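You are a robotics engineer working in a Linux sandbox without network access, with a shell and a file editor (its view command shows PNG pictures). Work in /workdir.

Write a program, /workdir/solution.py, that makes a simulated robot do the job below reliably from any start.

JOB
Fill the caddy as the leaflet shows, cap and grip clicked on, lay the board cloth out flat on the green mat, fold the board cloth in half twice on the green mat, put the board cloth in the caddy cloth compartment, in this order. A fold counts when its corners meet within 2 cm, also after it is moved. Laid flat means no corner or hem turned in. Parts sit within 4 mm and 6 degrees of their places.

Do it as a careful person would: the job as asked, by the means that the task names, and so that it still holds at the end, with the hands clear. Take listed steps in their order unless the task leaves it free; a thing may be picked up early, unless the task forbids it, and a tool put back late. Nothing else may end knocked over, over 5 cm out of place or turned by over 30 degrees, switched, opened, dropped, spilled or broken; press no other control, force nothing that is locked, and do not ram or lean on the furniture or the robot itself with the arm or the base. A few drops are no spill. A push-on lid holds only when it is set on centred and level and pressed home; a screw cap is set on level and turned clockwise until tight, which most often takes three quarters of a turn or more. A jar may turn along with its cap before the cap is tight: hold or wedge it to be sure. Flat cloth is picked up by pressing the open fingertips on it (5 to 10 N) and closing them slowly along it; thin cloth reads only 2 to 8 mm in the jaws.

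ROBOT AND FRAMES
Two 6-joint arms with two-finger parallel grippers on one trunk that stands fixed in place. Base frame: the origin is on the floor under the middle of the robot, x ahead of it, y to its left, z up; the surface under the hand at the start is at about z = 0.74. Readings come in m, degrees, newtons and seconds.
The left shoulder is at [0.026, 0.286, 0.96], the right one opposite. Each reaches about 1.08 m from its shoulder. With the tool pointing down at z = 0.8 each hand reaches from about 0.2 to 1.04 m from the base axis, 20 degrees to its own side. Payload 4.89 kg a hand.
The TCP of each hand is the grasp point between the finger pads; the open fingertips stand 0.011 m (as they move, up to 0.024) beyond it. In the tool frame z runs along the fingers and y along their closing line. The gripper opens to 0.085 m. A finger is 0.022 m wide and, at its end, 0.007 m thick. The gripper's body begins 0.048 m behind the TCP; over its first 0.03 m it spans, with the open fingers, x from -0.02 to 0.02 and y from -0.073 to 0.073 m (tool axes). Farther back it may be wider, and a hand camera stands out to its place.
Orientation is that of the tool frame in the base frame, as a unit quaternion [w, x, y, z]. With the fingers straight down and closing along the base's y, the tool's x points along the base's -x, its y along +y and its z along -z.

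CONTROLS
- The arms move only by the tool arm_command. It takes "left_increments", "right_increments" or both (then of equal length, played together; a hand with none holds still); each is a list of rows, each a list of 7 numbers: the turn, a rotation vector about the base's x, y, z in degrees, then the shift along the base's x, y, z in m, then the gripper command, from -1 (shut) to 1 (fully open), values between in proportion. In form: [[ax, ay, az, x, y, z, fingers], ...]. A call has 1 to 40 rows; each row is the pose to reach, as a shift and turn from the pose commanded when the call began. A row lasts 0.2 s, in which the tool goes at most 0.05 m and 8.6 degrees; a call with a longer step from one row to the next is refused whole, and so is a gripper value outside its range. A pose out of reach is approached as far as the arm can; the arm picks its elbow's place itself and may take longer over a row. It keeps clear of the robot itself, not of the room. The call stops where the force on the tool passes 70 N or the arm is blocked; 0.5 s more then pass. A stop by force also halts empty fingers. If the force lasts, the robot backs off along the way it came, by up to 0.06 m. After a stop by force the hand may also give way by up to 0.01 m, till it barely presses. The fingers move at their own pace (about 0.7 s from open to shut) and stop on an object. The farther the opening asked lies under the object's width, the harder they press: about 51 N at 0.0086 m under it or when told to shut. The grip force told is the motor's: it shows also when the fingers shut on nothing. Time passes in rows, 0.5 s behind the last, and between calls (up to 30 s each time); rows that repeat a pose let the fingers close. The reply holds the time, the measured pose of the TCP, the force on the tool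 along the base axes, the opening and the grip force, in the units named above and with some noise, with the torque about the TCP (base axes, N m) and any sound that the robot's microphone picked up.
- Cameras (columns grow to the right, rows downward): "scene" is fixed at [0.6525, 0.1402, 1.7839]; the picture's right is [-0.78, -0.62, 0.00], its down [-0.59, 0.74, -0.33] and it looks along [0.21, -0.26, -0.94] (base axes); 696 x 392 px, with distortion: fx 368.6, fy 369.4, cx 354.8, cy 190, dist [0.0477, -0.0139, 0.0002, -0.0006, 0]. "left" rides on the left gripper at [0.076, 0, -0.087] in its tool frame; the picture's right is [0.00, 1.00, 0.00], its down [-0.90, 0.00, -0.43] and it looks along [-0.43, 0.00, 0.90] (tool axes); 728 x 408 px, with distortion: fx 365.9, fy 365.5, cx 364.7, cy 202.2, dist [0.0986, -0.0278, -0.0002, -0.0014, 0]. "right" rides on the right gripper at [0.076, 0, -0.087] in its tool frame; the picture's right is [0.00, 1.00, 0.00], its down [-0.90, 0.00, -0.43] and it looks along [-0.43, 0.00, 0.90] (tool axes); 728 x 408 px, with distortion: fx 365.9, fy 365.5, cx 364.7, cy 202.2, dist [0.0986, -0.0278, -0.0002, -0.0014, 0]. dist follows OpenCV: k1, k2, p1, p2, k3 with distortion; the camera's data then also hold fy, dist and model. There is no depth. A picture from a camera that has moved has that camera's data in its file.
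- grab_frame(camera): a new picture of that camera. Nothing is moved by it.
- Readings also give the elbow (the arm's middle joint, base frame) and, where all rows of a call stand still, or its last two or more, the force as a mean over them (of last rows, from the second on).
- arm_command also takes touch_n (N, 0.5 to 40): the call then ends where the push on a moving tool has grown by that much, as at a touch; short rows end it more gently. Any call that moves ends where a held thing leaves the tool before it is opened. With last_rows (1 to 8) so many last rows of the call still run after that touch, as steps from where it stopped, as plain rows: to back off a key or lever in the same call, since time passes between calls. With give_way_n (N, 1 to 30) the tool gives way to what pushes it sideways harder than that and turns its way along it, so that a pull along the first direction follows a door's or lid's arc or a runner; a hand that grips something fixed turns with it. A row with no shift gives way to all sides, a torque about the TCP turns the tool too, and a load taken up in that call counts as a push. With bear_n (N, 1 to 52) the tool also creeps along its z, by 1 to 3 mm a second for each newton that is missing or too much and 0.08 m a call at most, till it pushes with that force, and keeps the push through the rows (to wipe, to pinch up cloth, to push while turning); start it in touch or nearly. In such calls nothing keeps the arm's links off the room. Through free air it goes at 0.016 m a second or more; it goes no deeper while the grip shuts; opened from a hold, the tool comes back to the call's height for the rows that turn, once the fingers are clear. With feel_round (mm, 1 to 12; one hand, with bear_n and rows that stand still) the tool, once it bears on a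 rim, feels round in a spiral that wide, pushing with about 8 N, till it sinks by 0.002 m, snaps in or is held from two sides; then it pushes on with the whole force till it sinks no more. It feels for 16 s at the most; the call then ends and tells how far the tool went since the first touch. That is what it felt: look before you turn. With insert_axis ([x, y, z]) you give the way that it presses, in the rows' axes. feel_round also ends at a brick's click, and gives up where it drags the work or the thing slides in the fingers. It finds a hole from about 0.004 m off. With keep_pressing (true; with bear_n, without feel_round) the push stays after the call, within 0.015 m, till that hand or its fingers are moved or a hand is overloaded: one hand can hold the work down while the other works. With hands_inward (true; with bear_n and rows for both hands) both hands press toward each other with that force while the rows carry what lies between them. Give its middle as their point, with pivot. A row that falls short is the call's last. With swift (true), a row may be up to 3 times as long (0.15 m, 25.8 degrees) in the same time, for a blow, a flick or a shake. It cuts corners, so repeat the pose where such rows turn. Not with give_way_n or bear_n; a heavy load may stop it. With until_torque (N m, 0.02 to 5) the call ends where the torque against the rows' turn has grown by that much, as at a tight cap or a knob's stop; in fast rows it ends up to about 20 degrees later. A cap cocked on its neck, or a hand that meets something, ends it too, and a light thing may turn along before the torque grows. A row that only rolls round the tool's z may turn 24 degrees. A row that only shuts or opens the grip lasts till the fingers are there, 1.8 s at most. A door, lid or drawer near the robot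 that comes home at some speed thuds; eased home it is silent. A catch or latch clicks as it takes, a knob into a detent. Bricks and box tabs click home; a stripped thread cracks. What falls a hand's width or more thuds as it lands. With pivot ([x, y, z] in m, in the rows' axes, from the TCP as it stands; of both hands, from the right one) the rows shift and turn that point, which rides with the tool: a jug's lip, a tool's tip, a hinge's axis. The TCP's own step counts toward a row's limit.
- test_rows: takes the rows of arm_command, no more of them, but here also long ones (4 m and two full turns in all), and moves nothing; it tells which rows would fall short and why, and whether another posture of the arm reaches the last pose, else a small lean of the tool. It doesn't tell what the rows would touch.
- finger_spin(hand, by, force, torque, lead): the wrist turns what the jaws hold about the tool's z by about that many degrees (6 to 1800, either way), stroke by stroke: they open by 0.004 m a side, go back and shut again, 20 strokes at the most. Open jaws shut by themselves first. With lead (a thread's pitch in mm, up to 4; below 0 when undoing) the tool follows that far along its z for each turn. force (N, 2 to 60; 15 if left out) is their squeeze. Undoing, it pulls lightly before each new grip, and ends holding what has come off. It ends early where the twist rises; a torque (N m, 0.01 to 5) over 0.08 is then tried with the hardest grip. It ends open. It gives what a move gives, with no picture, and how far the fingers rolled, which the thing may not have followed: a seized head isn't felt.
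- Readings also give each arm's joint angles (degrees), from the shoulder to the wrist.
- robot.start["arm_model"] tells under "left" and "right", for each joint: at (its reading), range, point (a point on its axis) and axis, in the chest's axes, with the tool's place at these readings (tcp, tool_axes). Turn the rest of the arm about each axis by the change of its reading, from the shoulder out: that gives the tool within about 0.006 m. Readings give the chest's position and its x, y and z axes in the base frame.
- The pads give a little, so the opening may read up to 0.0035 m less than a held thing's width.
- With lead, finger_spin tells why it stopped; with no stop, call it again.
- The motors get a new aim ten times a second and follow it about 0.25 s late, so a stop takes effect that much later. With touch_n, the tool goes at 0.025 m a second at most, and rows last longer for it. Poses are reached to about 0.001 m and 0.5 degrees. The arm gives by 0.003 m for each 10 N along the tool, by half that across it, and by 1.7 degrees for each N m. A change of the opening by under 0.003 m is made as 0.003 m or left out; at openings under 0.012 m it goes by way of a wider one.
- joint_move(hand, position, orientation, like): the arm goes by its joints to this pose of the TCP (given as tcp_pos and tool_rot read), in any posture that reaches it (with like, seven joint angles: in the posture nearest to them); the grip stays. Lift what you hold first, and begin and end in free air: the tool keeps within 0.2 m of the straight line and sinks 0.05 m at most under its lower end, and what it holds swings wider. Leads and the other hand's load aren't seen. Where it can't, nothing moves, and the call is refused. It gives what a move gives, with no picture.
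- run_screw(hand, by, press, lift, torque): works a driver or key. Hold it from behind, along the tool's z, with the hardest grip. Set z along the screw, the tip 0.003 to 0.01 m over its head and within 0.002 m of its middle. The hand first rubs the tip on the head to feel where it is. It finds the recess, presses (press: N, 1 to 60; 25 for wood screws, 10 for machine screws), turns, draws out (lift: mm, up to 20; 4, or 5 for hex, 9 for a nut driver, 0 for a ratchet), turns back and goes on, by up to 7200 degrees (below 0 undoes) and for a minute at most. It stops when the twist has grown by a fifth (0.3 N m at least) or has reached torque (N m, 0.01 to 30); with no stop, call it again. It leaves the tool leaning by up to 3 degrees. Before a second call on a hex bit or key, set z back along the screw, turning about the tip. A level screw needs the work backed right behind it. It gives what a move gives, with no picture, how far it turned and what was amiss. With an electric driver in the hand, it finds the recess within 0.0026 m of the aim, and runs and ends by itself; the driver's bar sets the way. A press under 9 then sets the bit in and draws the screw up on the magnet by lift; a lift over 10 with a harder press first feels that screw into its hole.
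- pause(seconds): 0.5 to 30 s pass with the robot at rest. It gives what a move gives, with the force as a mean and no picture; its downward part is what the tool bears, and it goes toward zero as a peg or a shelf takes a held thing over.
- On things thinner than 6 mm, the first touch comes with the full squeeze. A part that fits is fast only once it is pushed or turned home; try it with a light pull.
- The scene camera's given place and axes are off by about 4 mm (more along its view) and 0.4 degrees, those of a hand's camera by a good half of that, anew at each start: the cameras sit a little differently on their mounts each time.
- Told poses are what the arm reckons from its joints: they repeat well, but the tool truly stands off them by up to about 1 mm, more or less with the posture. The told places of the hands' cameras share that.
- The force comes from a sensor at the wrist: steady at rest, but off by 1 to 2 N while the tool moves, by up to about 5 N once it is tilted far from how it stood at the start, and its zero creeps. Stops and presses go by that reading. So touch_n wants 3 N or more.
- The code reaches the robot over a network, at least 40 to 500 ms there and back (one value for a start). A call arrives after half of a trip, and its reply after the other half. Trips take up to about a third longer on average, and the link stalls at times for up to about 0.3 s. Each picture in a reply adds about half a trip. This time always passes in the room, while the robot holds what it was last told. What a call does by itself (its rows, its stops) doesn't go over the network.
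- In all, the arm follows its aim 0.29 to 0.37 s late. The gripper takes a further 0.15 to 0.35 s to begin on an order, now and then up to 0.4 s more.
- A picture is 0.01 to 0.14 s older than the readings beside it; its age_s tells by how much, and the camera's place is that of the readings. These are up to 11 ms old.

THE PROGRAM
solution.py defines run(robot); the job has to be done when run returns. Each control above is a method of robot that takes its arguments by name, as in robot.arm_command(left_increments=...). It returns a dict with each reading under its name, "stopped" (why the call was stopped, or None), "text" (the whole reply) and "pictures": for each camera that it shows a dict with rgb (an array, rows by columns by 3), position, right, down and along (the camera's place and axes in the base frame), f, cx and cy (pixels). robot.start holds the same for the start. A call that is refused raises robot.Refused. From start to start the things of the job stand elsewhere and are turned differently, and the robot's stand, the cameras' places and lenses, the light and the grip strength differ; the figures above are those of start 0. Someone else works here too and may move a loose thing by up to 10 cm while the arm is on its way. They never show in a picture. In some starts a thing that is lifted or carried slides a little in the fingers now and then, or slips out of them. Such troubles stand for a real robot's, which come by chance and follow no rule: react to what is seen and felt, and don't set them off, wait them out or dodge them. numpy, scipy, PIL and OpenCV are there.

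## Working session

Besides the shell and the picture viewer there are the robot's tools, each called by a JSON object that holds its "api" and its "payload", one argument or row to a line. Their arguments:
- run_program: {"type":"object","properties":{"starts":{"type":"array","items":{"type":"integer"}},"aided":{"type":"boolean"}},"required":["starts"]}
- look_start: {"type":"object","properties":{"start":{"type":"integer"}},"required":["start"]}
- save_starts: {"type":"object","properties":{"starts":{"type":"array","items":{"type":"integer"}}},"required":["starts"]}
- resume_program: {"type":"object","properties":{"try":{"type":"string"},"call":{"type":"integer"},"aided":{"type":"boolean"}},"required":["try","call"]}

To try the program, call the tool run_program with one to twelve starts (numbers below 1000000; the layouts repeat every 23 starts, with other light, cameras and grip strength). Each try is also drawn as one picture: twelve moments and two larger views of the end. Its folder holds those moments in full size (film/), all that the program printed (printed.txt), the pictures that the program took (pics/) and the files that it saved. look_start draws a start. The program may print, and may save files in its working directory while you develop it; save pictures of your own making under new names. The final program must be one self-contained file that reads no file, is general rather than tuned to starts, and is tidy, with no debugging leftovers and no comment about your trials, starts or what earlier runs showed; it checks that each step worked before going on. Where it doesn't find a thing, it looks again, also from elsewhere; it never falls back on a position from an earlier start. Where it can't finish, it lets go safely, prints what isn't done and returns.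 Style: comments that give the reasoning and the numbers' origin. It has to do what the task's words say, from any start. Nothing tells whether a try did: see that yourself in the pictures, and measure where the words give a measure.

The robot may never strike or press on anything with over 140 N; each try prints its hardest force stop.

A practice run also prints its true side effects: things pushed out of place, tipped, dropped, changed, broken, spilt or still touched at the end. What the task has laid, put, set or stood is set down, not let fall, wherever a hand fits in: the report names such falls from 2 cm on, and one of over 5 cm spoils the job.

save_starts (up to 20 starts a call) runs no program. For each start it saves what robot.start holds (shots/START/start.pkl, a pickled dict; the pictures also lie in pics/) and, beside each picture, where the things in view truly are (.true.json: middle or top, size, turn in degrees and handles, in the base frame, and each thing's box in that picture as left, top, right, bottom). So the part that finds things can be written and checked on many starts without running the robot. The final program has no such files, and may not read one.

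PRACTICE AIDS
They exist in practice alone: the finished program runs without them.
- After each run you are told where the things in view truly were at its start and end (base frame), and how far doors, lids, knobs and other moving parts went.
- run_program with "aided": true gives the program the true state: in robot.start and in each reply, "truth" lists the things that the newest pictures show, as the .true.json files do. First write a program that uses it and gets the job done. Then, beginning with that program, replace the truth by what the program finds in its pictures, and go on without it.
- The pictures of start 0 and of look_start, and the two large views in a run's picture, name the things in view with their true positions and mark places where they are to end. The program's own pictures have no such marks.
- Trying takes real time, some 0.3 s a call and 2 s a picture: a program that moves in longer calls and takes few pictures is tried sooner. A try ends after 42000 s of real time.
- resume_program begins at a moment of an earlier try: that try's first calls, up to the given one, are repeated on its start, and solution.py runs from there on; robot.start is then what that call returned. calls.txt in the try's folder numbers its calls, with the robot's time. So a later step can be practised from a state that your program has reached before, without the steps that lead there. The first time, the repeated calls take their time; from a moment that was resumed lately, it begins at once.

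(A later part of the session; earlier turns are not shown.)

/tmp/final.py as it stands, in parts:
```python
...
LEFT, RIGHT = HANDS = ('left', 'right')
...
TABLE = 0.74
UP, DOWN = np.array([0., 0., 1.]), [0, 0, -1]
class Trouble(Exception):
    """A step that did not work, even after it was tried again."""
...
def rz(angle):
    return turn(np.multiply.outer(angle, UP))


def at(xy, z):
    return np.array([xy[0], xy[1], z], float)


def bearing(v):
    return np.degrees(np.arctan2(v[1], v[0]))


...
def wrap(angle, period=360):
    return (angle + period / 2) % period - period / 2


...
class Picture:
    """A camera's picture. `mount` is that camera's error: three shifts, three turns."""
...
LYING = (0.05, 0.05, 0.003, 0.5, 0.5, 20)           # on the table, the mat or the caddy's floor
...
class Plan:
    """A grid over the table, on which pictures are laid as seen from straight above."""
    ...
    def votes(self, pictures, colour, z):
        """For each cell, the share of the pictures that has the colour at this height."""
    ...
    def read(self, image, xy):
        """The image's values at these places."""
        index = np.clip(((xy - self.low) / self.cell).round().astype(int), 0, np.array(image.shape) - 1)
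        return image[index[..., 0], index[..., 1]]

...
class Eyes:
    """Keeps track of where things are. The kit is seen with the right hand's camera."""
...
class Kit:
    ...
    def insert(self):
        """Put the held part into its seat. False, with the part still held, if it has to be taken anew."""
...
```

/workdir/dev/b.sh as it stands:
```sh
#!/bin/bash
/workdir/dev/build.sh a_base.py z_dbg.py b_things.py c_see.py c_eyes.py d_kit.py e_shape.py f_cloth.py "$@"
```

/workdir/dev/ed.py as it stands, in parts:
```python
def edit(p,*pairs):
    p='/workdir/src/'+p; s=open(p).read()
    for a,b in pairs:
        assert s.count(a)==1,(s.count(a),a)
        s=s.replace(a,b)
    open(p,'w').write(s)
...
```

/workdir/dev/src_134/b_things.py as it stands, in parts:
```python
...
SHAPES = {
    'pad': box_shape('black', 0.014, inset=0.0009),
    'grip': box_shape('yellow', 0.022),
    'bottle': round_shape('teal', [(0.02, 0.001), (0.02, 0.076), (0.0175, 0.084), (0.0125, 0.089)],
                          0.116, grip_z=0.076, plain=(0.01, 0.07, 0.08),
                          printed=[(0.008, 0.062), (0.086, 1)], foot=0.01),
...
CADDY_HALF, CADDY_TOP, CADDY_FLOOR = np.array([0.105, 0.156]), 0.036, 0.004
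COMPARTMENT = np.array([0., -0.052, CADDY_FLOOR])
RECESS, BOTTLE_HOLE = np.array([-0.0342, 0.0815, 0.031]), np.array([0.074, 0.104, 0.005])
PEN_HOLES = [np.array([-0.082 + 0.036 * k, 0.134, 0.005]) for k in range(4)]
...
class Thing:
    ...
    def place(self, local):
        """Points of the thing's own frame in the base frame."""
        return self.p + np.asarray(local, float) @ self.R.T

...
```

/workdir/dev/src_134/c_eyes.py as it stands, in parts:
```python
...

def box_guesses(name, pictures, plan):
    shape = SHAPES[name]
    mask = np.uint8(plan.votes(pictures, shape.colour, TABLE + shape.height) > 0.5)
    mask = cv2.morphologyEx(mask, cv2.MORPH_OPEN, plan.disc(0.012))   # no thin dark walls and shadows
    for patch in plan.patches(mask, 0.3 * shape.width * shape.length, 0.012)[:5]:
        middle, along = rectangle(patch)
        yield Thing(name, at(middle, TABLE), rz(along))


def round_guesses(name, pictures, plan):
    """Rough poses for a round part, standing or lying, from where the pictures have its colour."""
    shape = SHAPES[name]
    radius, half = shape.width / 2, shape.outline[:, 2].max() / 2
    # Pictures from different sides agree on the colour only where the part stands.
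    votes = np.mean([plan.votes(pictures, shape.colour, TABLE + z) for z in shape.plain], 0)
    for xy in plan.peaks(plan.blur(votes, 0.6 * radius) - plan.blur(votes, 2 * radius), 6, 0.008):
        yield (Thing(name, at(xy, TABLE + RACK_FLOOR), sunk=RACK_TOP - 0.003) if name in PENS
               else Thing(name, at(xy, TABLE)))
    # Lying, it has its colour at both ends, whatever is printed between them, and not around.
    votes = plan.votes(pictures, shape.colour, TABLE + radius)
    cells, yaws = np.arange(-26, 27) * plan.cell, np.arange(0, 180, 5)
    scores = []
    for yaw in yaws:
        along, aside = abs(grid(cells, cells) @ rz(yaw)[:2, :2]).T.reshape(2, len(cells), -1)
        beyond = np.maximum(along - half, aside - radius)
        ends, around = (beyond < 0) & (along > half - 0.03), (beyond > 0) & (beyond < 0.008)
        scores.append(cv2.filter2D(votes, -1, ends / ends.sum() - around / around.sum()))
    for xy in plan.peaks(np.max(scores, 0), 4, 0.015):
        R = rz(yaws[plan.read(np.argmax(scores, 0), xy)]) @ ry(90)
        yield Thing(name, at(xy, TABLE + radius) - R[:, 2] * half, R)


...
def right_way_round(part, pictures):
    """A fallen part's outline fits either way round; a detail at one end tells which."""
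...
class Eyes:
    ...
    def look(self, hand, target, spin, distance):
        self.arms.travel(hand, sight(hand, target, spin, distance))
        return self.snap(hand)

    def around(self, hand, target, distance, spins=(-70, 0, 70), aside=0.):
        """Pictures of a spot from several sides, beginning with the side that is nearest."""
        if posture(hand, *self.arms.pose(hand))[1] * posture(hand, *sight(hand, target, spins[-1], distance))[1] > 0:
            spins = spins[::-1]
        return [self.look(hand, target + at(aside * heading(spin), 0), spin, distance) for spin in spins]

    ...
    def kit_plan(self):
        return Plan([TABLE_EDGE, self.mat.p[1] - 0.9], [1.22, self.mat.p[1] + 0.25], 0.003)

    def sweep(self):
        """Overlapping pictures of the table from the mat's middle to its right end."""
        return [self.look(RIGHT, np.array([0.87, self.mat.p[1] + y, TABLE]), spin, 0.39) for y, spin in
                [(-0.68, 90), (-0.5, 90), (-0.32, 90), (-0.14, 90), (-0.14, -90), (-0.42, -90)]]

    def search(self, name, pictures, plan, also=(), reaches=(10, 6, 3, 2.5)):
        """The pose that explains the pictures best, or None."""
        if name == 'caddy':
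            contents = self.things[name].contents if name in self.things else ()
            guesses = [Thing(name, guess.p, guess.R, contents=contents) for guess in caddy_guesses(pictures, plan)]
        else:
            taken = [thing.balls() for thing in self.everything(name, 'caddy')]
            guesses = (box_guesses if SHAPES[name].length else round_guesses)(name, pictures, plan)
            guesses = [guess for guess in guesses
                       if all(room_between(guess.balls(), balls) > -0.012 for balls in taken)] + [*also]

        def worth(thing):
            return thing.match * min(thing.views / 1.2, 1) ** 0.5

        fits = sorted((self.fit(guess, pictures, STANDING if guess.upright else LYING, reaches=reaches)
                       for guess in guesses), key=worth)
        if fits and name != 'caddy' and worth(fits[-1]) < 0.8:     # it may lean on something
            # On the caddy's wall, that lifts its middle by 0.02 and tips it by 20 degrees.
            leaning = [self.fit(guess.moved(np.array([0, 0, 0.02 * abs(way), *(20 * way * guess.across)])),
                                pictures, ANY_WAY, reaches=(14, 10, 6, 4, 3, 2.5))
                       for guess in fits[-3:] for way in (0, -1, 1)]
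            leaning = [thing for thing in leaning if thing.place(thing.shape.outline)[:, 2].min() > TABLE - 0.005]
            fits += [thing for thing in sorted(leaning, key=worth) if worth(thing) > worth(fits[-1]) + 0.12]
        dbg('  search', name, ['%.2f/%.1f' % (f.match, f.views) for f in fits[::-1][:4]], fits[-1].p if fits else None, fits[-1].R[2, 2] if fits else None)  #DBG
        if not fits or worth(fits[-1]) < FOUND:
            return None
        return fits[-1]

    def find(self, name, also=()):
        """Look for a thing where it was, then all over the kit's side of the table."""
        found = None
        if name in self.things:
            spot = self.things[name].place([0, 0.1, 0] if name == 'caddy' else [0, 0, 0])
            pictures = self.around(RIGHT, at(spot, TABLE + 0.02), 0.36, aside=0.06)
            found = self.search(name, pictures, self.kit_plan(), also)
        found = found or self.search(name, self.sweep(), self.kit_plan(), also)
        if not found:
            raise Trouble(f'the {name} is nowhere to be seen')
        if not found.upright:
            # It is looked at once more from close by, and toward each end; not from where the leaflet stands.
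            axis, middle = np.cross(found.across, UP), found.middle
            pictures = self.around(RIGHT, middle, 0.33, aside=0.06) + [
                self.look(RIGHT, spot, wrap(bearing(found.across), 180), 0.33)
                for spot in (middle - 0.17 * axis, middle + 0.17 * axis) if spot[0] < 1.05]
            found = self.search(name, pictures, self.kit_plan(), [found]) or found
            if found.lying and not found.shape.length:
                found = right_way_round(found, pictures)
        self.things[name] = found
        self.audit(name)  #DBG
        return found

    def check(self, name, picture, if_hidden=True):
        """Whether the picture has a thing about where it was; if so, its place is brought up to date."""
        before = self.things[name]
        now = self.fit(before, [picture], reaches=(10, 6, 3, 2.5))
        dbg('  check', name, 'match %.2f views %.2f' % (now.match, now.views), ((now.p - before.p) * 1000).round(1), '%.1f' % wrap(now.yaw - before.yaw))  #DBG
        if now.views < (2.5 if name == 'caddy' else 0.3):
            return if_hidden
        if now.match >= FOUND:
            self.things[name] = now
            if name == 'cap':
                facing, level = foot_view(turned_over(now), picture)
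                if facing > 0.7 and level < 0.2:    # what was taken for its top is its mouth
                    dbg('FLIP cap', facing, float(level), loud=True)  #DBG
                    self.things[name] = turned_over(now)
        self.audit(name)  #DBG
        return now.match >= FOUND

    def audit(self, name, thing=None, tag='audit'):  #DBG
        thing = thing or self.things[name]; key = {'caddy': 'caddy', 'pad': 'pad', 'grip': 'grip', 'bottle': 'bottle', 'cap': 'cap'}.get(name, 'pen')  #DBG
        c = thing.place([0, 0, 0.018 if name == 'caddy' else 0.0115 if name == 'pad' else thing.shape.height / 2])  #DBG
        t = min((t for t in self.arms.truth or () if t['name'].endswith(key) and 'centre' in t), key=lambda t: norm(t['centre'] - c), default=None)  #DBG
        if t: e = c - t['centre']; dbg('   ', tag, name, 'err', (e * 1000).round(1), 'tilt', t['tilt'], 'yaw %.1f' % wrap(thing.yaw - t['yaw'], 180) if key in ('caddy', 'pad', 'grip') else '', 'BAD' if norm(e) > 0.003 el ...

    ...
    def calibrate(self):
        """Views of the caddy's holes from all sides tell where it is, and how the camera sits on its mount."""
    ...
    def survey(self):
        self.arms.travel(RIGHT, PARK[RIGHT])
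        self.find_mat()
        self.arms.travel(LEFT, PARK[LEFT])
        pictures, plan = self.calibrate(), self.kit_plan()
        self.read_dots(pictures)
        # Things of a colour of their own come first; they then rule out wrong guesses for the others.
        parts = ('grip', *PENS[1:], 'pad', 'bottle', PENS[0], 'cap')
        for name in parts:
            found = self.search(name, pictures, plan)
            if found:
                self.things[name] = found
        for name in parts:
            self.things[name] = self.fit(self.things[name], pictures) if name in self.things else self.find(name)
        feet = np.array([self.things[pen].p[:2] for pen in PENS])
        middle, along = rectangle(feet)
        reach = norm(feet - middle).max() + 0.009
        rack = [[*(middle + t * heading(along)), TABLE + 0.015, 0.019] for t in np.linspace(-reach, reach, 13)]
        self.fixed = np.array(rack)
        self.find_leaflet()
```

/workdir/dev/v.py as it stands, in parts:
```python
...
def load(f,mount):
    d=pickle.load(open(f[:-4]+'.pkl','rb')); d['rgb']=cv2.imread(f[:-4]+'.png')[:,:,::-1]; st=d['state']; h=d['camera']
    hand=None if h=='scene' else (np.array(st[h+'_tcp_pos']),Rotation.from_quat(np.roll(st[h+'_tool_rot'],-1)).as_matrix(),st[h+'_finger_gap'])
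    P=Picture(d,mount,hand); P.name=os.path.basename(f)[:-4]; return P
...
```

```bash
cd /workdir; for d in runs/134_*; do echo "== $d"; grep -v "^ *$" $d/printed.txt | cut -c1-150 | tail -4; done; cat dev/crop.py; cat src/z_dbg.py
```

```text
== runs/134_start331
boxed in grip
Looking again, because there was no room to take the grip.
   found grip [ 1.0173 -0.3108  0.7635] -0.0188
TROUBLE the grip is not in its place
== runs/134_start332
boxed in grip
DRAW OUT [ 0.0887  0.9961 -0.    ] -0.0050 (np.int64(25), array([0.    , 0.    , 0.1087]), np.float64(0.17218608946800232))
Looking again, because there was no room to take the grip.
TROUBLE the grip is nowhere to be seen
== runs/134_start333
Looking again, because the pad has slipped.
   found pad [ 0.7563 -0.4658  0.74  ] 1.0000
Looking again, because the cap has slipped.
TROUBLE the cap is nowhere to be seen
== runs/134_start334
boxed in bottle
Looking again, because there was no room to take the bottle.
   found bottle [ 1.0989 -0.4354  0.758 ] 0.0016
TROUBLE the bottle is not in its place
== runs/134_start335
   found bottle [ 0.8451 -0.4123  0.7581] 0.0031
Looking again, because the black pen has slipped.
   found black pen [ 0.915  -0.2886  0.745 ] 1.0000
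DONE 480.0000
== runs/134_start336
   found bottle [ 0.7267 -0.328   0.74  ] 1.0000
Looking again, because the green pen has slipped.
   found green pen [ 0.8944 -0.3254  0.745 ] 1.0000
DONE 439.1000
== runs/134_start337
Looking again, because the blue pen has slipped.
   found blue pen [ 0.916  -0.1769  0.745 ] 1.0000
  felt blue pen 7 [-0.0041 -0.0036  0.004 ] [-0.77  0.51  5.66] 0.0160
DONE 498.3000
== runs/134_start338
boxed in bottle
Looking again, because there was no room to take the bottle.
   found bottle [ 1.1427 -0.4188  0.7583] 0.0058
TROUBLE the bottle is not in its place
== runs/134_start339
{'grip': 0, 'cap': 0, 'black pen': 0}
Looking again, because the grip has slipped.
TROUBLE the grip is nowhere to be seen
== runs/134_start340
Looking again, because the pad has slipped.
   found pad [ 1.0883 -0.1824  0.7668] 0.8936
Looking again, because the pad has slipped.
TROUBLE the pad is nowhere to be seen
== runs/134_start341
{'pad': 1, 'cap': 1, 'green pen': 1}
Looking again, because the pad has slipped.
TROUBLE the pad is nowhere to be seen
== runs/134_start342
   found blue pen [ 0.9447 -0.3348  0.745 ] 1.0000
MOVED red pen False
  felt red pen 7 [0.0039 0.001  0.0291] [-0.84 -0.23  6.97] 0.0155
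DONE 524.0000
import sys,pickle,cv2,numpy as np
sys.path.insert(0,'/workdir/dev')
import importlib.util
spec=importlib.util.spec_from_file_location('S','/workdir/dev/final_132.py'); S=importlib.util.module_from_spec(spec); spec.loader.exec_module(S)
def load(f):
    d=pickle.load(open(f+'.pkl','rb')); d['rgb']=cv2.imread(f+'.png')[:,:,::-1]; return S.Picture(d,np.zeros(6)),d
if __name__=='__main__':
    tiles=[]
    for f in sys.argv[1:]:
        pic,d=load(f)
        t=[t for t in d['truth'] if t['name']=='spray cap']
        if not t: tiles.append(np.zeros((300,300,3),np.uint8)); continue
        uv=pic.project(np.array(t[0]['centre']))
        im=cv2.getRectSubPix(d['rgb'][:,:,::-1].copy(),(100,100),tuple(map(float,uv)))
        im=cv2.resize(im,(300,300),interpolation=cv2.INTER_CUBIC); cv2.putText(im,f.split('/')[-1][:4]+' %s'%t[0]['tilt'],(5,20),0,0.6,(0,0,255),2); tiles.append(im)
    while len(tiles)%5: tiles.append(tiles[0]*0)
    cv2.imwrite('/workdir/dev/a.png',np.vstack([np.hstack(tiles[k:k+5]) for k in range(0,len(tiles),5)]))
import pickle, os  #DBG
_LOG = []  #DBG
_N = [0]  #DBG
def dbg(*a, loud=False):  #DBG
    line = ' '.join(('%.4f' % x if isinstance(x, float) else str(x)) for x in a)  #DBG
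    open('log.txt', 'a').write(line + '\n')  #DBG
    if loud: print(line)  #DBG
def keep(arms, pic, camera):  #DBG
    _N[0] += 1; name = 'v%03d_%s' % (_N[0], camera)  #DBG
    cv2.imwrite(name + '.png', pic['rgb'][:, :, ::-1])  #DBG
    pickle.dump(dict({k: v for k, v in pic.items() if k != 'rgb'}, truth=arms.truth, camera=camera, state={k: v for k, v in arms.last.items() if k.startswith(('left', 'right', 'time'))}), open(name + '.pkl', 'wb'))  #DBG
    dbg('  pic', name, arms.last['time'])  #DBG
LOOP, CAP = 0, 0  #DBG
_RNG = np.random.default_rng(int.from_bytes(os.urandom(4), 'little'))  #DBG
def pick(name, *values):  #DBG
    v = values[_RNG.integers(len(values))]; dbg('PICK', name, v); return v  #DBG
LAB, LEANS = False, (40,)  #DBG
RELAY = 0  #DBG
```

```bash
cd /workdir; for d in runs/134_*; do if grep -q TROUBLE $d/printed.txt; then echo "== $d"; grep -n "search\|audit" $d/log.txt | tail -4 | cut -c1-200; fi; done; ls runs/134_start340 | head -30; ls runs/134_start340/pics | tail -4
```

```text
== runs/134_start331
308:    audit caddy err [-0.1 -0.6  1.1] tilt 0 yaw -0.5 
312:  search grip ['1.00/3.0', '1.00/3.0', '0.69/3.0', '0.00/0.6'] [ 1.0175 -0.3106  0.7629] -0.0145
318:  search grip ['1.00/5.0', '0.61/5.0'] [ 1.0173 -0.3108  0.7635] -0.0188
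319:    audit grip err [ 0.4 -1.1  0.3] tilt 90 yaw -0.1 
== runs/134_start332
81:    audit grip err [ 0.1  0.2 -0.4] tilt 90 yaw -0.1 
87:    audit caddy err [-0.1  0.5  0.6] tilt 1 yaw -0.2 
91:  search grip ['0.00/0.0'] [ 0.8707 -0.1285  0.7872] 1.0000
98:  search grip ['0.00/2.8'] [ 0.8707 -0.1285  0.7872] 1.0000
== runs/134_start333
120:    audit cap err [-0.   0.1 -0. ] tilt 0  
126:    audit caddy err [ 0.2 -0.  -1. ] tilt 1 yaw 0.2 
130:  search cap ['1.00/0.2', '0.85/0.2', '0.32/2.0', '0.26/2.0'] [ 0.764  -0.1796  0.74  ] 1.0000
137:  search cap ['0.46/1.2', '0.27/1.3', '0.25/1.4', '0.21/1.4'] [1.1421 0.1065 0.74  ] 1.0000
== runs/134_start334
419:    audit caddy err [ 0.7  0.  -0.5] tilt 1 yaw 0.4 
423:  search bottle ['0.94/2.3', '0.44/3.0', '0.42/2.5', '0.39/1.8'] [ 1.118  -0.5171  0.7581] 0.0006
427:  search bottle ['0.98/2.4', '0.95/2.3', '0.53/2.4', '0.43/2.9'] [ 1.1178 -0.5171  0.7573] 0.0016
429:    audit bottle err [ 1.9 -0.2 -1.9] tilt 90  
== runs/134_start338
439:    audit caddy err [ 0.   1.8 -1.2] tilt 1 yaw -0.0 
443:  search bottle ['0.93/3.0', '0.45/3.0', '0.39/2.0', '0.37/1.1'] [ 1.1427 -0.4185  0.7593] 0.0016
447:  search bottle ['0.96/3.0', '0.96/3.0', '0.53/2.4', '0.43/1.7'] [ 1.1427 -0.4188  0.7583] 0.0058
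449:    audit bottle err [-0.3  0.8 -1.4] tilt 90  
== runs/134_start339
52:    audit grip err [-0.5  0.5 -0. ] tilt 0 yaw -0.4 
58:    audit caddy err [ 0.7  0.2 -0. ] tilt 0 yaw -0.5 
62:  search grip ['0.00/0.0'] [ 0.891  -0.1929  0.7865] 1.0000
69:  search grip ['0.00/2.7'] [ 0.891  -0.1929  0.7865] 1.0000
== runs/134_start340
69:    audit pad err [345.2 105.2  14.1] tilt 90 yaw -3.8 BAD
79:    audit caddy err [ 0.4 -0.5 -0. ] tilt 1 yaw 0.1 
83:  search pad ['0.47/3.0', '0.40/3.0', '0.21/3.0', '0.07/0.2'] [ 1.1112 -0.1896  0.7892] 0.5070
90:  search pad ['0.38/2.4', '0.08/2.4', '0.08/3.0'] [ 0.7452 -0.2748  0.74  ] 1.0000
== runs/134_start341
28:    audit pad err [-0.1  1.1  0.5] tilt 0 yaw -0.1 
33:    audit caddy err [-0.8  0.4 -1. ] tilt 1 yaw 0.3 
37:  search pad ['0.00/0.0', '0.00/0.5'] [ 0.7924 -0.1846  0.772 ] 1.0000
44:  search pad ['0.27/2.3', '0.12/2.7', '0.11/3.0'] [ 1.0452 -0.1108  0.7667] 0.9039
calls.txt
film.png
log.txt
printed.txt
solution.py
v001_left.pkl
v001_left.png
v002_right.pkl
v002_right.png
v003_right.pkl
v003_right.png
v004_right.pkl
v004_right.png
v005_right.pkl
v005_right.png
v006_right.pkl
v006_right.png
v007_right.pkl
v007_right.png
v008_right.pkl
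v008_right.png
v009_right.pkl
v009_right.png
v010_right.pkl
v010_right.png
v011_right.pkl
v011_right.png
v012_right.pkl
v012_right.png
v013_right.pklls: cannot access 'runs/134_start340/pics': No such file or directory
```

```bash
cd /workdir; cat > /tmp/w.py <<'E'
import pickle,glob,sys
for s,n in [(331,'grip'),(332,'grip'),(333,'cap'),(339,'grip'),(340,'pad'),(341,'pad')]:
    fs=sorted(glob.glob(f'runs/134_start{s}/v*.pkl'))
    for f in fs[-9:]:
        d=pickle.load(open(f,'rb'))
        t=[t for t in d['truth'] if t['name'].endswith(n)]
        c=[t for t in d['truth'] if t['name'].endswith('caddy')]
        if t: print(s,f[-14:],{k:t[0][k] for k in ('name','centre','tilt','yaw') if k in t[0]}, c and (c[0]['centre'],c[0]['yaw'])); break
    else: print(s,'none')
E
python3 /tmp/w.py; cat dev/mont.py
```

```text
331 v130_right.pkl {'name': 'eraser grip', 'centre': [1.006, -0.31, 0.763], 'tilt': 90, 'yaw': 92.0} ([0.767, -0.304, 0.758], -88.0)
332 v036_right.pkl {'name': 'eraser grip', 'centre': [0.729, -0.455, 0.763], 'tilt': 90, 'yaw': -5.0} ([0.783, -0.139, 0.759], -106.0)
333 v036_right.pkl {'name': 'spray cap', 'centre': [0.785, -0.192, 0.824], 'tilt': 1, 'yaw': -69.0} ([0.781, -0.127, 0.76], 167.0)
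339 v020_right.pkl {'name': 'eraser grip', 'centre': [0.758, -0.607, 0.763], 'tilt': 90, 'yaw': 136.0} ([0.802, -0.192, 0.759], -113.0)
340 v031_right.pkl {'name': 'eraser pad', 'centre': [0.738, -0.287, 0.763], 'tilt': 90, 'yaw': 93.0} ([0.776, -0.119, 0.759], -113.0)
341 v015_right.pkl {'name': 'eraser pad', 'centre': [0.906, -0.541, 0.794], 'tilt': 90, 'yaw': -170.0} ([0.745, -0.111, 0.76], -170.0)
import sys,cv2,numpy as np
n=int(sys.argv[1]); ims=[cv2.imread(f) for f in sys.argv[2:]]
h,w=ims[0].shape[:2]; ims=[cv2.resize(i,(w,h)) for i in ims]
while len(ims)%n: ims.append(ims[0]*0)
cv2.imwrite('/workdir/dev/a.png',np.vstack([np.hstack(ims[k:k+n]) for k in range(0,len(ims),n)]))
```

```bash
cd /workdir; cat dev/ed.py; cat > /tmp/e.py <<'E'
import sys; sys.path.insert(0,'/workdir/dev')
from ed import *
edit('c_eyes.py',
('''def box_guesses(name, pictures, plan):
    shape = SHAPES[name]
    mask = np.uint8(plan.votes(pictures, shape.colour, TABLE + shape.height) > 0.5)''',
'''def box_guesses(name, pictures, plan, floor):
    shape = SHAPES[name]
    mask = np.uint8(plan.votes(pictures, shape.colour, floor + shape.height) > 0.5)'''),
('''        yield Thing(name, at(middle, TABLE), rz(along))''','''        yield Thing(name, at(middle, floor), rz(along))'''),
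('''def round_guesses(name, pictures, plan):''','''def round_guesses(name, pictures, plan, floor):'''),
('''plan.votes(pictures, shape.colour, TABLE + z) for z in shape.plain]''','''plan.votes(pictures, shape.colour, floor + z) for z in shape.plain]'''),
('''               else Thing(name, at(xy, TABLE)))''','''               else Thing(name, at(xy, floor)))'''),
('''    votes = plan.votes(pictures, shape.colour, TABLE + radius)''','''    votes = plan.votes(pictures, shape.colour, floor + radius)'''),
('''        yield Thing(name, at(xy, TABLE + radius) - R[:, 2] * half, R)''','''        yield Thing(name, at(xy, floor + radius) - R[:, 2] * half, R)'''),
('''    def search(self, name, pictures, plan, also=(), reaches=(10, 6, 3, 2.5)):
        """The pose that explains the pictures best, or None."""
''','''    def search(self, name, pictures, also=(), floor=TABLE):
        """The pose that explains the pictures best, or None."""
        plan = self.kit_plan()
'''),
('''round_guesses)(name, pictures, plan)''','''round_guesses)(name, pictures, plan, floor)'''),
('''else LYING, reaches=reaches)''','''else LYING, reaches=(10, 6, 3, 2.5))'''),
('''        pictures, plan = self.calibrate(), self.kit_plan()
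''','''        pictures = self.calibrate()
'''),
('''            found = self.search(name, pictures, plan)
''','''            found = self.search(name, pictures)
'''))
s=open('/workdir/src/c_eyes.py').read()
a=s.index('    def find(self, name, also=()):'); b=s.index('    def check(self, name')
s=s[:a]+'''    def views_for(self, name):
        """Pictures of where a thing was, then of the kit's whole side of the table."""
        if name in self.things:
            spot = self.things[name].place([0, 0.1, 0] if name == 'caddy' else [0, 0, 0])
            yield self.around(RIGHT, at(spot, TABLE + 0.02), 0.36, aside=0.06)
        yield self.sweep()

    def look_closely(self, part):
        """A fallen part, as seen from close by and toward each end; None if it proves to be something else."""
        axis = np.cross(part.across, UP)
        pictures = self.around(RIGHT, part.middle, 0.33, aside=0.06) + [
            self.look(RIGHT, spot, wrap(bearing(part.across), 180), 0.33)
            for spot in (part.middle - 0.17 * axis, part.middle + 0.17 * axis)
            if spot[0] < 1.05]      # farther out stands the leaflet
        part = self.search(part.name, pictures, [part]) or (part if part.views > 1.8 else None)
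        return right_way_round(part, pictures) if part and part.lying and not part.shape.length else part

    def find(self, name, also=()):
        # A part may also have fallen onto the caddy's block, or onto the eraser there.
        floors = [TABLE] if name == 'caddy' else [TABLE, TABLE + CADDY_TOP, TABLE + ERASER_TOP]
        for pictures in self.views_for(name):
            for floor in floors:
                found = self.search(name, pictures, also, floor)
                if found and not found.upright:
                    found = self.look_closely(found)
                if found:
                    self.things[name] = found
                    self.audit(name)  #DBG
                    return found
        raise Trouble(f'the {name} is nowhere to be seen')

'''+s[b:]
open('/workdir/src/c_eyes.py','w').write(s)
edit('b_things.py',('''RECESS, BOTTLE_HOLE =''','''ERASER_TOP = 0.068
RECESS, BOTTLE_HOLE ='''))
E
python3 /tmp/e.py; grep -n "\.search(" src/*.py; python3 dev/final.py /tmp/final.py
```

```text
def edit(p,*pairs):
    p='/workdir/src/'+p; s=open(p).read()
    for a,b in pairs:
        assert s.count(a)==1,(s.count(a),a)
        s=s.replace(a,b)
    open(p,'w').write(s)
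def between(p,a,b,new):
    p='/workdir/src/'+p; s=open(p).read(); assert s.count(a)==1,(s.count(a),a); i=s.index(a); j=s.index(b,i)
    open(p,'w').write(s[:i]+new+s[j:])
src/a_base.py:224:            stop = re.search(r'row (\d+)', self.last['stopped'] or '')
src/c_eyes.py:195:        part = self.search(part.name, pictures, [part]) or (part if part.views > 1.8 else None)
src/c_eyes.py:203:                found = self.search(name, pictures, also, floor)
src/c_eyes.py:302:            found = self.search(name, pictures)
src/t_k0.py:9:    for name in (*PENS[1:], PENS[0], 'cap'): eyes.things[name] = eyes.search(name, pictures, eyes.kit_plan())
unused globals ['run']
unused methods []
unused attrs set()
2428 lines; long: []
```

```bash
cd /workdir; cat > /tmp/w2.py <<'E'
import pickle,glob,sys,cv2,numpy as np,importlib.util
spec=importlib.util.spec_from_file_location('S','/tmp/final.py'); S=importlib.util.module_from_spec(spec); spec.loader.exec_module(S)
np.set_printoptions(precision=3,suppress=True)
def load(f):
    d=pickle.load(open(f,'rb')); d['rgb']=cv2.imread(f[:-3]+'png')[:,:,::-1]
    st=d['state']; R=S.Rotation.from_quat(np.roll(st['right_tool_rot'],-1)).as_matrix()
    return S.Picture(d,np.zeros(6),(np.array(st['right_tcp_pos']),R,st['right_finger_gap'])),d
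for s,n in [(333,'cap'),(332,'grip'),(339,'grip'),(340,'pad'),(341,'pad')]:
    fs=sorted(glob.glob(f'runs/134_start{s}/v*.pkl'))
    ps=[load(f) for f in fs[-9:]]
    e=S.Eyes(None)
    tr=[t for _,d in ps for t in d['truth']]
    m=[t for t in tr if 'mat' in t['name']]
    c=[t for t in tr if t['name'].endswith('caddy')][0]
    e.mat=S.Thing('mat',m[0].get('centre',m[0].get('top')) if m else [0.85,0.15,0.74])
    e.things['caddy']=S.Thing('caddy',[*c['centre'][:2],0.741],S.rz(c['yaw']))
    for part in (ps[:3],ps[3:]):
        for fl in (0.74,0.776,0.808):
            f=e.search(n,[p for p,_ in part],(),fl)
            print(s,n,fl,f and (f.middle,round(f.match,2),round(f.views,1),f.R[2,2].round(2)))
E
python3 /tmp/w2.py
```

```text
333 cap 0.74 (array([ 0.774, -0.187,  0.809]), np.float64(0.95), np.float64(0.8), np.float64(0.99))
333 cap 0.776 (array([1.223, 0.111, 0.782]), np.float64(0.83), np.float64(1.2), np.float64(-0.26))
333 cap 0.808 (array([ 0.778, -0.188,  0.823]), np.float64(0.98), np.float64(0.7), np.float64(1.0))
333 cap 0.74 None
333 cap 0.776 (array([1.229, 0.079, 0.783]), np.float64(0.83), np.float64(1.0), np.float64(-0.32))
333 cap 0.808 None
332 grip 0.74 None
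332 grip 0.776 None
332 grip 0.808 None
332 grip 0.74 None
332 grip 0.776 None
332 grip 0.808 None
339 grip 0.74 None
339 grip 0.776 None
339 grip 0.808 None
339 grip 0.74 None
339 grip 0.776 None
339 grip 0.808 None
340 pad 0.74 None
340 pad 0.776 None
340 pad 0.808 None
340 pad 0.74 None
340 pad 0.776 None
340 pad 0.808 None
341 pad 0.74 None
341 pad 0.776 None
341 pad 0.808 None
341 pad 0.74 None
341 pad 0.776 None
341 pad 0.808 None
```

```bash
cd /workdir; cat > /tmp/e.py <<'E'
import sys; sys.path.insert(0,'/workdir/dev')
from ed import *
edit('c_eyes.py',
('''        plan = self.kit_plan()
        if name == 'caddy':''','''        plan = self.kit_plan()
        if floor > TABLE:
            block = self.things['caddy'].place([0, 0.1, 0])
            plan = Plan(block - 0.14, block + 0.14, plan.cell)
        if name == 'caddy':'''))
E
python3 /tmp/e.py; python3 dev/final.py /tmp/final.py; python3 /tmp/w2.py | head -6; cat src/f_cloth.py | sed -n 1,380p
```

```text
unused globals ['run']
unused methods []
unused attrs set()
2431 lines; long: []
333 cap 0.74 (array([ 0.774, -0.187,  0.809]), np.float64(0.95), np.float64(0.8), np.float64(0.99))
333 cap 0.776 (array([ 0.777, -0.188,  0.82 ]), np.float64(0.95), np.float64(0.7), np.float64(1.0))
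333 cap 0.808 (array([ 0.778, -0.188,  0.823]), np.float64(1.0), np.float64(0.7), np.float64(1.0))
333 cap 0.74 None
333 cap 0.776 None
333 cap 0.808 None
# ---------------------------------------------------------------- spreading, folding, stowing

BITE = 0.04     # the opening with which the cloth is pinched
NEAT = 0.0165   # a fold's corners have to meet within 0.02, and are measured to about 0.003
PATIENCE = 10000    # seconds after which no further attempt is begun
PATIENCE = CAP or PATIENCE  #DBG


def tips(xyz, R, gap=0.):
    """The pose that has the middle between the fingertips at this point."""
    return np.array(xyz, float) - tip(gap) * R[:, 2], R


def hovering(xy, R, gap, distance=0.14):
    """From where the fingers come down on a spot: along their own axis, which keeps the two arms apart."""
    return tips(at(xy, MAT_Z) - distance * R[:, 2], R, gap)


class Pair:
    """The hands as one body: for each, its fingertips' place from their middle and its orientation."""

    def __init__(self, hands):
        self.hands = hands

    @classmethod
    def abreast(cls, width, spin, lean):
        return cls({hand: (np.array([0, -SIDE[hand] * width / 2, 0]), tool(SIDE[hand] * spin, lean))
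                    for hand in HANDS})

    def poses(self, x, y, z, tilt=0., spin=0.):
        """The hands' poses, with the fingers tilted forward by at least that, and more for reach."""
        for more in range(0, 40, 2):
            swing = ry(-tilt - more) @ rz(spin)
            poses = {hand: tips([x, y, z] + swing @ place, swing @ R) for hand, (place, R) in self.hands.items()}
            if all(posture(hand, *pose)[0] < MAX_STRETCH for hand, pose in poses.items()):
                break
        if more: dbg('   more tilt', x, y, z, tilt, more)  #DBG
        return poses

    def ways(self, stops):
        poses = [self.poses(*stop) for stop in stops]
        return {hand: [pose[hand] for pose in poses] for hand in self.hands}


class Cloth:
    def __init__(self, arms, eyes, kit):
        self.arms, self.eyes, self.kit = arms, eyes, kit
        self.seen = None    # its latest outline
        self.tried = []     # where corners were pinched
        self.leeway = 0.    # how much less neat a fold may be than in the first attempts
        self.zero = 0.      # what the force sensors read just before the fingers touched down

    @property
    def y(self):
        return self.eyes.mat.p[1]

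    # ---- looking

    def park(self, hand):
        if norm(self.arms.pos(hand) - PARK[hand][0]) > 0.01:
            self.arms.gap[hand] = OPEN
            self.arms.travel(hand, PARK[hand])

    def calibrate(self):
        """Three views of the mat's edges tell how the left camera sits on its mount."""
        self.park(RIGHT)
        self.eyes.find_mat()
        pictures = self.eyes.around(LEFT, self.eyes.mat.p, 0.42, (90, 0, -90))
        self.eyes.mat = fit(self.eyes.mat, pictures, STANDING, reaches=(12, 8, 5, 3, 2.5), calibrate=True)
        dbg('mat', self.eyes.mat.p, self.eyes.mat.yaw, self.eyes.mat.match, self.eyes.mounts[LEFT])  #DBG

    def view(self, target, distance):
        """The hand that is nearer to the target, and its picture from above; the other keeps out of the way."""
        hand, other = (LEFT, RIGHT) if target[1] > min(self.y - 0.12, -0.07) else (RIGHT, LEFT)
        self.park(other)
        self.arms.gap[hand] = OPEN
        return hand, self.eyes.look(hand, at(target, TABLE), SIDE[hand] * 90, distance)

    def whereabouts(self):
        plan = Plan([TABLE_EDGE - 0.05, self.y - 0.7], [1.15, self.y + 0.8], 0.004)
        for y in (0.2, -0.1, -0.4, 0.5):
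            _, picture = self.view([0.8, self.y + y], 0.52)
            for patch in plan.patches(plan.votes([picture], 'orange', MAT_Z) > 0.5, 0.004, 0.01):
                return patch.mean(0)
        raise Trouble('the cloth is nowhere to be seen')

    def look(self, target, distance, z=MAT_Z + 0.001):
        """Get the cloth's whole outline. Returns the hand that saw it."""
        for _ in range(5):
            hand, picture = self.view(target, distance)
            plan = Plan(np.subtract(target[:2], 0.3), np.add(target[:2], 0.3), 0.001)
            mask = plan.votes([picture], 'orange', z) > 0.5
            mask = cv2.morphologyEx(np.uint8(mask), cv2.MORPH_CLOSE, plan.disc(0.002))
            if mask.sum() * plan.cell ** 2 < 0.004:
                target = self.whereabouts()
                continue
            self.seen = Outline(plan, mask)
            self.audit(picture, plan, z)  #DBG
            shown = cv2.erode(picture.sample(plan.where(picture, z), picture.free), plan.disc(0.003), borderValue=0)
            if plan.read(shown, self.seen.xy).all():
                return hand
            target, distance = self.seen.middle, min(distance + 0.06, 0.58)
        raise Trouble('the cloth cannot be seen as a whole')

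    def truth(self, tag, camera=None):  #DBG
        if camera and self.arms.robot.start.get('truth'): self.arms.picture(camera)  #DBG
        for t in self.arms.truth or ():  #DBG
            if t['name'] == 'board cloth':  #DBG
                C = np.array(t['own_corners']); self.C = C; d = sorted(norm(a - b) for i, a in enumerate(C) for b in C[:i])  #DBG
                dbg('TRUE', tag, '%.0f' % self.arms.last['time'], C.round(3).tolist(), 'open', t['lies_open'], 'top', t['top_z'], 'pairs', (np.array(d) * 1000).round().astype(int).tolist())  #DBG
                return d  #DBG

    def audit(self, picture, plan, z):  #DBG
        o = self.seen; self.C = np.zeros((0, 3)); self.truth('look')  #DBG
        dbg('  seen area %.4f' % o.area, 'quad', o.quad.round(3).tolist(), 'sides', (o.sides * 1000).round().astype(int), 'missing', (o.missing * 1000).round().astype(int))  #DBG
        im = np.clip(picture.sample(plan.where(picture, z))[::-1, ::-1, ::-1] * 190, 0, 255).astype(np.uint8).copy()  #DBG
        px = lambda q: (int(len(im[0]) - 1 - (q[1] - plan.low[1]) / plan.cell), int(len(im) - 1 - (q[0] - plan.low[0]) / plan.cell))  #DBG
        for k, q in enumerate(self.C): cv2.circle(im, px(q), 5, (255, 0, 0), -1)  #DBG
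        cv2.imwrite('t%03d.png' % _N[0], im)  #DBG

    # ---- the hands' moves

    def fingertips(self, hand):
        return self.arms.pos(hand) + tip(0) * self.arms.rot(hand)[:, 2]

    def orientation(self, hand, places, spins, leans, gap):
        """The orientation nearest to the first spin and lean in which the hand gets to all the places."""
        options = [(abs(spin - spins[0]) + 0.7 * abs(lean - leans[0]), tool(spin, lean))
                   for spin in spins for lean in leans]
        obstacles = self.eyes.obstacles()
        for _, R in sorted(options, key=lambda option: option[0]):
            p = np.array([pose[0] for xy in places for pose in (tips(at(xy, TABLE), R, gap), hovering(xy, R, gap))])
            Rs = np.tile(R, (len(p), 1, 1))
            if in_reach(hand, p, Rs).all() and clearance(hand, p, Rs, gap, obstacles).min() > 0.006:
                return R
        return None

    def touch(self, spots, gap, over=0.016, distance=0.14):
        """Set the fingertips down on these spots: for each hand a place and an orientation."""
        arms = self.arms
        if any(R is None for _, R in spots.values()):
            raise Spoilt
        arms.gap.update({hand: gap for hand in spots})
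        if not arms.go({hand: [hovering(xy, R, gap, distance), tips(at(xy, MAT_Z + over), R, gap)]
                        for hand, (xy, R) in spots.items()}, hold=3):
            raise Spoilt
        self.zero = float(np.clip(max(arms.force(hand)[2] for hand in spots), -2, 3))
        for hand, (xy, R) in spots.items():
            arms.move(hand, tips(at(xy, TABLE - 0.005), R, gap), touch_n=4)

    def pressing(self, force):
        return dict(bear_n=force + self.zero, insert_axis=DOWN)

    def holding(self, hand):
        """The jaws read 0 when they are empty, 0.002 on a single ridge of cloth and 0.008 on a wad."""
        return 0.001 < self.arms.opening(hand) < 0.012

    def pinch(self, hands, thickness=0.0045):
        """Close slowly while pressing on the cloth, which rises in a ridge between the fingers."""
        for rows, force in ((5, 8), (3, 4)):    # weak jaws stick on the mat until the push is eased
            self.arms.grip({hand: 0 for hand in hands}, rows=rows, hold=2, **self.pressing(force))
            dbg('  pinched', [(h, self.fingertips(h).round(4).tolist(), self.arms.opening(h)) for h in hands])  #DBG
            if max(map(self.arms.opening, hands)) < thickness:
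                break
        if not all(map(self.holding, hands)):
            raise Spoilt

    def carry(self, ways, **options):
        arms = self.arms
        done = arms.go(ways, **options)
        for _ in range(3):      # a wad that gives in the jaws stops the move too
            if 'left the tool' in (arms.last['stopped'] or '') and all(map(self.holding, ways)):
                done = arms.send(arms.rest)
        if not done or not all(map(self.holding, ways)):
            dbg('LOST', [self.arms.opening(h) for h in ways], self.arms.last['stopped'])  #DBG
            raise Spoilt

    def let_go(self, gap, back):
        """Open, draw the fingers out of the cloth that way, and rise."""
        arms = self.arms
        arms.grip({hand: gap for hand in back}, rows=2)
        arms.go({hand: [(arms.pos(hand) + back[hand], None), (arms.pos(hand) + back[hand] + 0.1 * UP, None)]
                 for hand in back}, step=0.025)

    def along_fingers(self):
        return {hand: -0.04 * self.arms.rot(hand)[:, 2] for hand in HANDS}

    def rise(self, *hands):
        arms = self.arms
        arms.go({hand: [(arms.pos(hand) + by, None) for by in ([0, 0, 0.04], [-0.02, 0, 0.13])] for hand in hands})

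    def settle(self):
        """After a mishap: lay on the table whatever the hands still hold, and let go."""
        arms = self.arms
        held = [hand for hand in HANDS if self.holding(hand)]
        keeper = [hand for hand in held if self.fingertips(hand)[2] > 0.765][:1]
        for hand in HANDS:
            if hand not in keeper and norm(arms.pos(hand) - PARK[hand][0]) > 0.01:
                self.let_go(0.03, {hand: 0.01 * UP})
                self.park(hand)
        try:
            for hand in keeper:
                self.trail(hand)
        except Spoilt:      # that hand lost it too
            self.let_go(0.03, {hand: 0.01 * UP for hand in keeper})

    # ---- spreading

    def corner_grip(self, hand, corner, depth):
        """Leaning back a little, the fingers press with their inner edge, where the corner is wide enough."""
        xy = corner.xy + depth * corner.into
        R = self.orientation(hand, [xy], [bearing(corner.into)], (-4, -10, -16, -22, 6, 14, 22), BITE)
        return None if R is None or xy[0] < TABLE_EDGE + 0.03 else (xy, R)

    def take_corner(self, corners):
        """Pinch the first of these corners that is in reach and was not just tried. Returns it and the hand."""
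        corners = sorted(corners, key=lambda corner: any(norm(corner.xy - xy) < 0.02 for xy in self.tried[-2:]))
        for corner, hand in itertools.product([*corners, *self.seen.spots()], HANDS):
            grips = [self.corner_grip(hand, corner, depth) for depth in (0.022, 0.035)]
            if None not in grips:
                break
        else:
            raise Trouble('the cloth is out of reach')
        self.tried.append(corner.xy)
        self.park(RIGHT if hand == LEFT else LEFT)
        for xy, R in grips:
            self.touch({hand: (xy, R)}, BITE, over=0.06)
            try:
                self.pinch([hand])
                self.carry({hand: tips(at(xy, TABLE + 0.04), R)}, step=0.015, hold=1)
                return corner, hand
            except Spoilt:
                self.let_go(BITE, {hand: 0.01 * UP})
        raise Spoilt

    def open_out(self):
        """Draw a corner at one side away from the heap's long axis: its pleats open like a fan."""
        seen = self.seen
        middle, along = rectangle(seen.xy)
        home = np.array([0.78, self.y])

        def outward(corner):
            return heading(along + 90) * np.sign((corner.xy - middle) @ heading(along + 90))

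        def worth(corner):
            return ((corner.xy - middle + 0.3 * (home - middle)) @ outward(corner)
                    - 0.3 * abs((corner.xy - middle) @ heading(along)) - 0.0012 * max(corner.angle - 105, 0))

        corner, hand = self.take_corner(sorted(seen.corners(), key=worth, reverse=True))
        start = corner.xy
        end = np.clip(start + 0.24 * unit(outward(corner) + 9 * (home - start)), home - [0.1, 0.1], home + [0.1, 0.3])
        dbg('OPEN OUT', hand, start, end)  #DBG
        spins = bearing(start - end) + np.array([0, 30, -30, 60, -60, 90, -90, 135, -135, 180])
        R = self.orientation(hand, [end], spins, (0, 10, -10, 20, -20, 30), 0)
        if R is None:
            raise Spoilt
        self.carry({hand: [tips(at(end, TABLE + 0.03), R), tips(at(end, MAT_Z + 0.008), R)]}, step=0.025)
        self.let_go(0.05, {hand: 0.02 * UP})
        return (seen.middle + end) / 2

    def trail(self, hand):
        """Let it hang at full length (its diagonal is 0.41), and lay it down in a line.

        What touches down first hung lowest, so that end of the line is a true corner. The left hand
        lays it aslant, with that end where it reaches best.
        """
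        arms = self.arms
        start, end = ([0.88, 0.38], [0.67, 0.02]) if hand == LEFT else ([0.88, self.y], [0.66, self.y + 0.05])
        alone = Pair({hand: (np.zeros(3), tool())})
        p = arms.pos(hand)
        above = at(p + 0.05 * unit(BASE[hand] - p), max(p[2], 0.98))    # the reach is shorter up there
        self.carry({hand: [(above, None), alone.poses(*start, 1.18, 35)[hand]]}, step=0.03, hold=5)
        self.carry(alone.ways([(*start, 1.14, 35), (*end, 0.765, 10)]), step=0.025)
        self.let_go(0.05, {hand: 0.02 * UP})
        return np.add(start, end) / 2

    def shake_out(self):
        """Hang it from an outlying corner; from a true one, that leaves it with nothing but pleats."""
        middle = self.seen.xy.mean(0)
        _, hand = self.take_corner(sorted(self.seen.corners(), key=lambda corner: (
            -norm(corner.xy - middle) - 0.5 * (corner.xy - middle) @ heading(60))))
        dbg('SHAKE OUT', hand)  #DBG
        return self.trail(hand)

    def end_grips(self):
        """Grips on two opposite corners: only those can lie so far apart."""
        pairs = [(a, b) for a, b in itertools.permutations(self.seen.corners(), 2)
                 if norm(a.xy - b.xy) > 0.355 and a.xy[1] - b.xy[1] > 0.15]
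        for ends in sorted(pairs, key=lambda ends: -norm(ends[0].xy - ends[1].xy)):
            grips = {hand: self.corner_grip(hand, corner, 0.028) for hand, corner in zip(HANDS, ends)}
            if None not in grips.values():
                return grips

    def hem_grip(self, hand, stretch, inward):
        """A grip near the start of this stretch of border that raises a ridge along it."""
        for k in range(18, 80, 4):
            along = unit(stretch[k + 40] - stretch[k - 8])
            across = inward * np.array([-along[1], along[0]])
            xy = stretch[k] + (0.008 + BITE / 2) * across
            # Both fingers have to be on the cloth with their whole width.
            edges = [xy + side * (BITE / 2 + 0.002) * across - FINGER * along for side in (-1, 1)]
            if min(map(self.seen.depth, edges)) > 0.004:
                R = self.orientation(hand, [xy], bearing(along) + np.array([0, 12, -12, 24, -24]),
                                     (12, 6, 18, 0, 24, -6, -12, -18), BITE)
                return None if R is None else (xy, R)

    def hem_grips(self):
        """Grips on both ends of a hem, if one is to be seen that the hands reach."""
        if self.seen.area < 0.031:
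            return None     # a heap's border is all folds
        # What hung free in the last lay is now on the far side.
        hems = [hem for hem in self.seen.hems() if hem[0] < 3.5 and hem[1][:, 0].min() > TABLE_EDGE + 0.04]
        for _, stretch in sorted(hems, key=lambda hem: hem[0] - 6 * hem[1][:, 0].mean()):
            ends = sorted([(stretch, 1), (stretch[::-1], -1)], key=lambda end: -end[0][0, 1])
            grips = {hand: self.hem_grip(hand, *end) for hand, end in zip(HANDS, ends)}
            dbg('hem %.1f' % _, [e[0][0].round(3).tolist() for e in ends], [g is not None for g in grips.values()])  #DBG
            # One behind the other, the hands would be in each other's way.
            if None not in grips.values() and grips[LEFT][0][1] - grips[RIGHT][0][1] > 0.07:
                return grips

    def stretch(self):
        """Draw the hands apart until the held edge is taut; returns a width that is just slack."""
        arms = self.arms

        def pull():
            return (arms.force(RIGHT)[1] - arms.force(LEFT)[1]) / 2

        slack = pull()
        for _ in range(30):
            width = self.fingertips(LEFT)[1] - self.fingertips(RIGHT)[1]
            if pull() - slack > 3.5 or width > 0.38:
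                break
            self.carry({hand: (arms.pos(hand) - [0, SIDE[hand] * 0.004, 0], None) for hand in HANDS}, hold=2)
        dbg('  stretched', width, pull() - slack, [arms.opening(h) for h in HANDS])  #DBG
        return width - 0.006

    def hang_and_lay(self, grips):
        """Lift the cloth with both hands, stretch it, and lay it toward the robot.

        Dragged on, it unrolls what is tucked under at its far end. A held hem is let go beyond
        the table's edge, where it falls open.
        """
        arms = self.arms
        self.touch(grips, BITE, over=0.035)
        self.pinch(HANDS)
        width = norm(self.fingertips(LEFT) - self.fingertips(RIGHT))
        self.carry({hand: (arms.pos(hand) + 0.06 * UP, None) for hand in HANDS}, step=0.015, hold=1)
        self.carry(Pair.abreast(width - 0.015, 90, 15).poses(0.8, max(self.y, 0.06), 1.07, 15), step=0.03, hold=3)
        width = self.stretch()
        pair, y = Pair.abreast(width, 90, 15), max(self.y, width / 2 - 0.11)    # the right hand keeps off the caddy
        self.truth('hanging', 'scene')  #DBG
        self.carry(pair.ways([(0.98, y, 1.05, 45)]), step=0.03, hold=3, ease=True)
        self.carry(pair.ways([(0.93, y, 0.98, 45), (0.82, y, 0.86, 45), (0.67, y, 0.775, 40)]), step=0.025, hold=1)
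        # Only a sheet that lies open, or did so before, has weight enough on the table to stay there.
        plan = Plan([0.7, y - 0.25], [1.05, y + 0.25], 0.003)
        area = plan.votes([self.eyes.snap('scene')], 'orange', MAT_Z).sum() * plan.cell ** 2
        dbg('  lying %.4f' % area)  #DBG
        if area > 0.055 or (self.seen.area > 0.062 and 0.22 < width < 0.28):
            self.carry(pair.ways([(TABLE_EDGE - 0.04, y, 0.75, 45)]), step=0.025, hold=1)
        self.let_go(0.03, self.along_fingers())

    def draw_onto_mat(self, force):
        """Press lightly on its far corners, and draw it along until the near hem is on the mat.

        Leaning fingers press with their rear edge, which takes the cloth along; flat tips slide on it.
        Then they glide on over the corners' tips, which may have curled up.
        """
        arms, seen, spots, shifts = self.arms, self.seen, {}, {}
        depth, width = 0.011, 0.02
        for hand, corner in ((LEFT, FAR_LEFT), (RIGHT, FAR_RIGHT)):
            start = seen.inside(corner, depth, width)
            end = np.array([0.964 - depth, self.y - SIDE[hand] * (seen.sides[2] / 2 + 0.001 - width)])
            R = self.orientation(hand, [start, end + [FINGER + depth - 0.004, 0]],
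                                 SIDE[hand] * np.array([15, 0]), range(30, 46, 3), 0)
            spots[hand], shifts[hand] = (start + [FINGER, 0], R), at(end - start, 0)
        self.touch(spots, 0)
        arms.go({hand: [(arms.pos(hand) + share * shifts[hand], None) for share in (0, 0, 1)] for hand in HANDS},
                step=0.008, hold=2, **self.pressing(force))
        self.truth('drawn', 'scene')  #DBG
        arms.go({hand: [(arms.pos(hand) + [out * (depth - 0.006), -SIDE[hand] * out * (width - 0.006), up], None)
```

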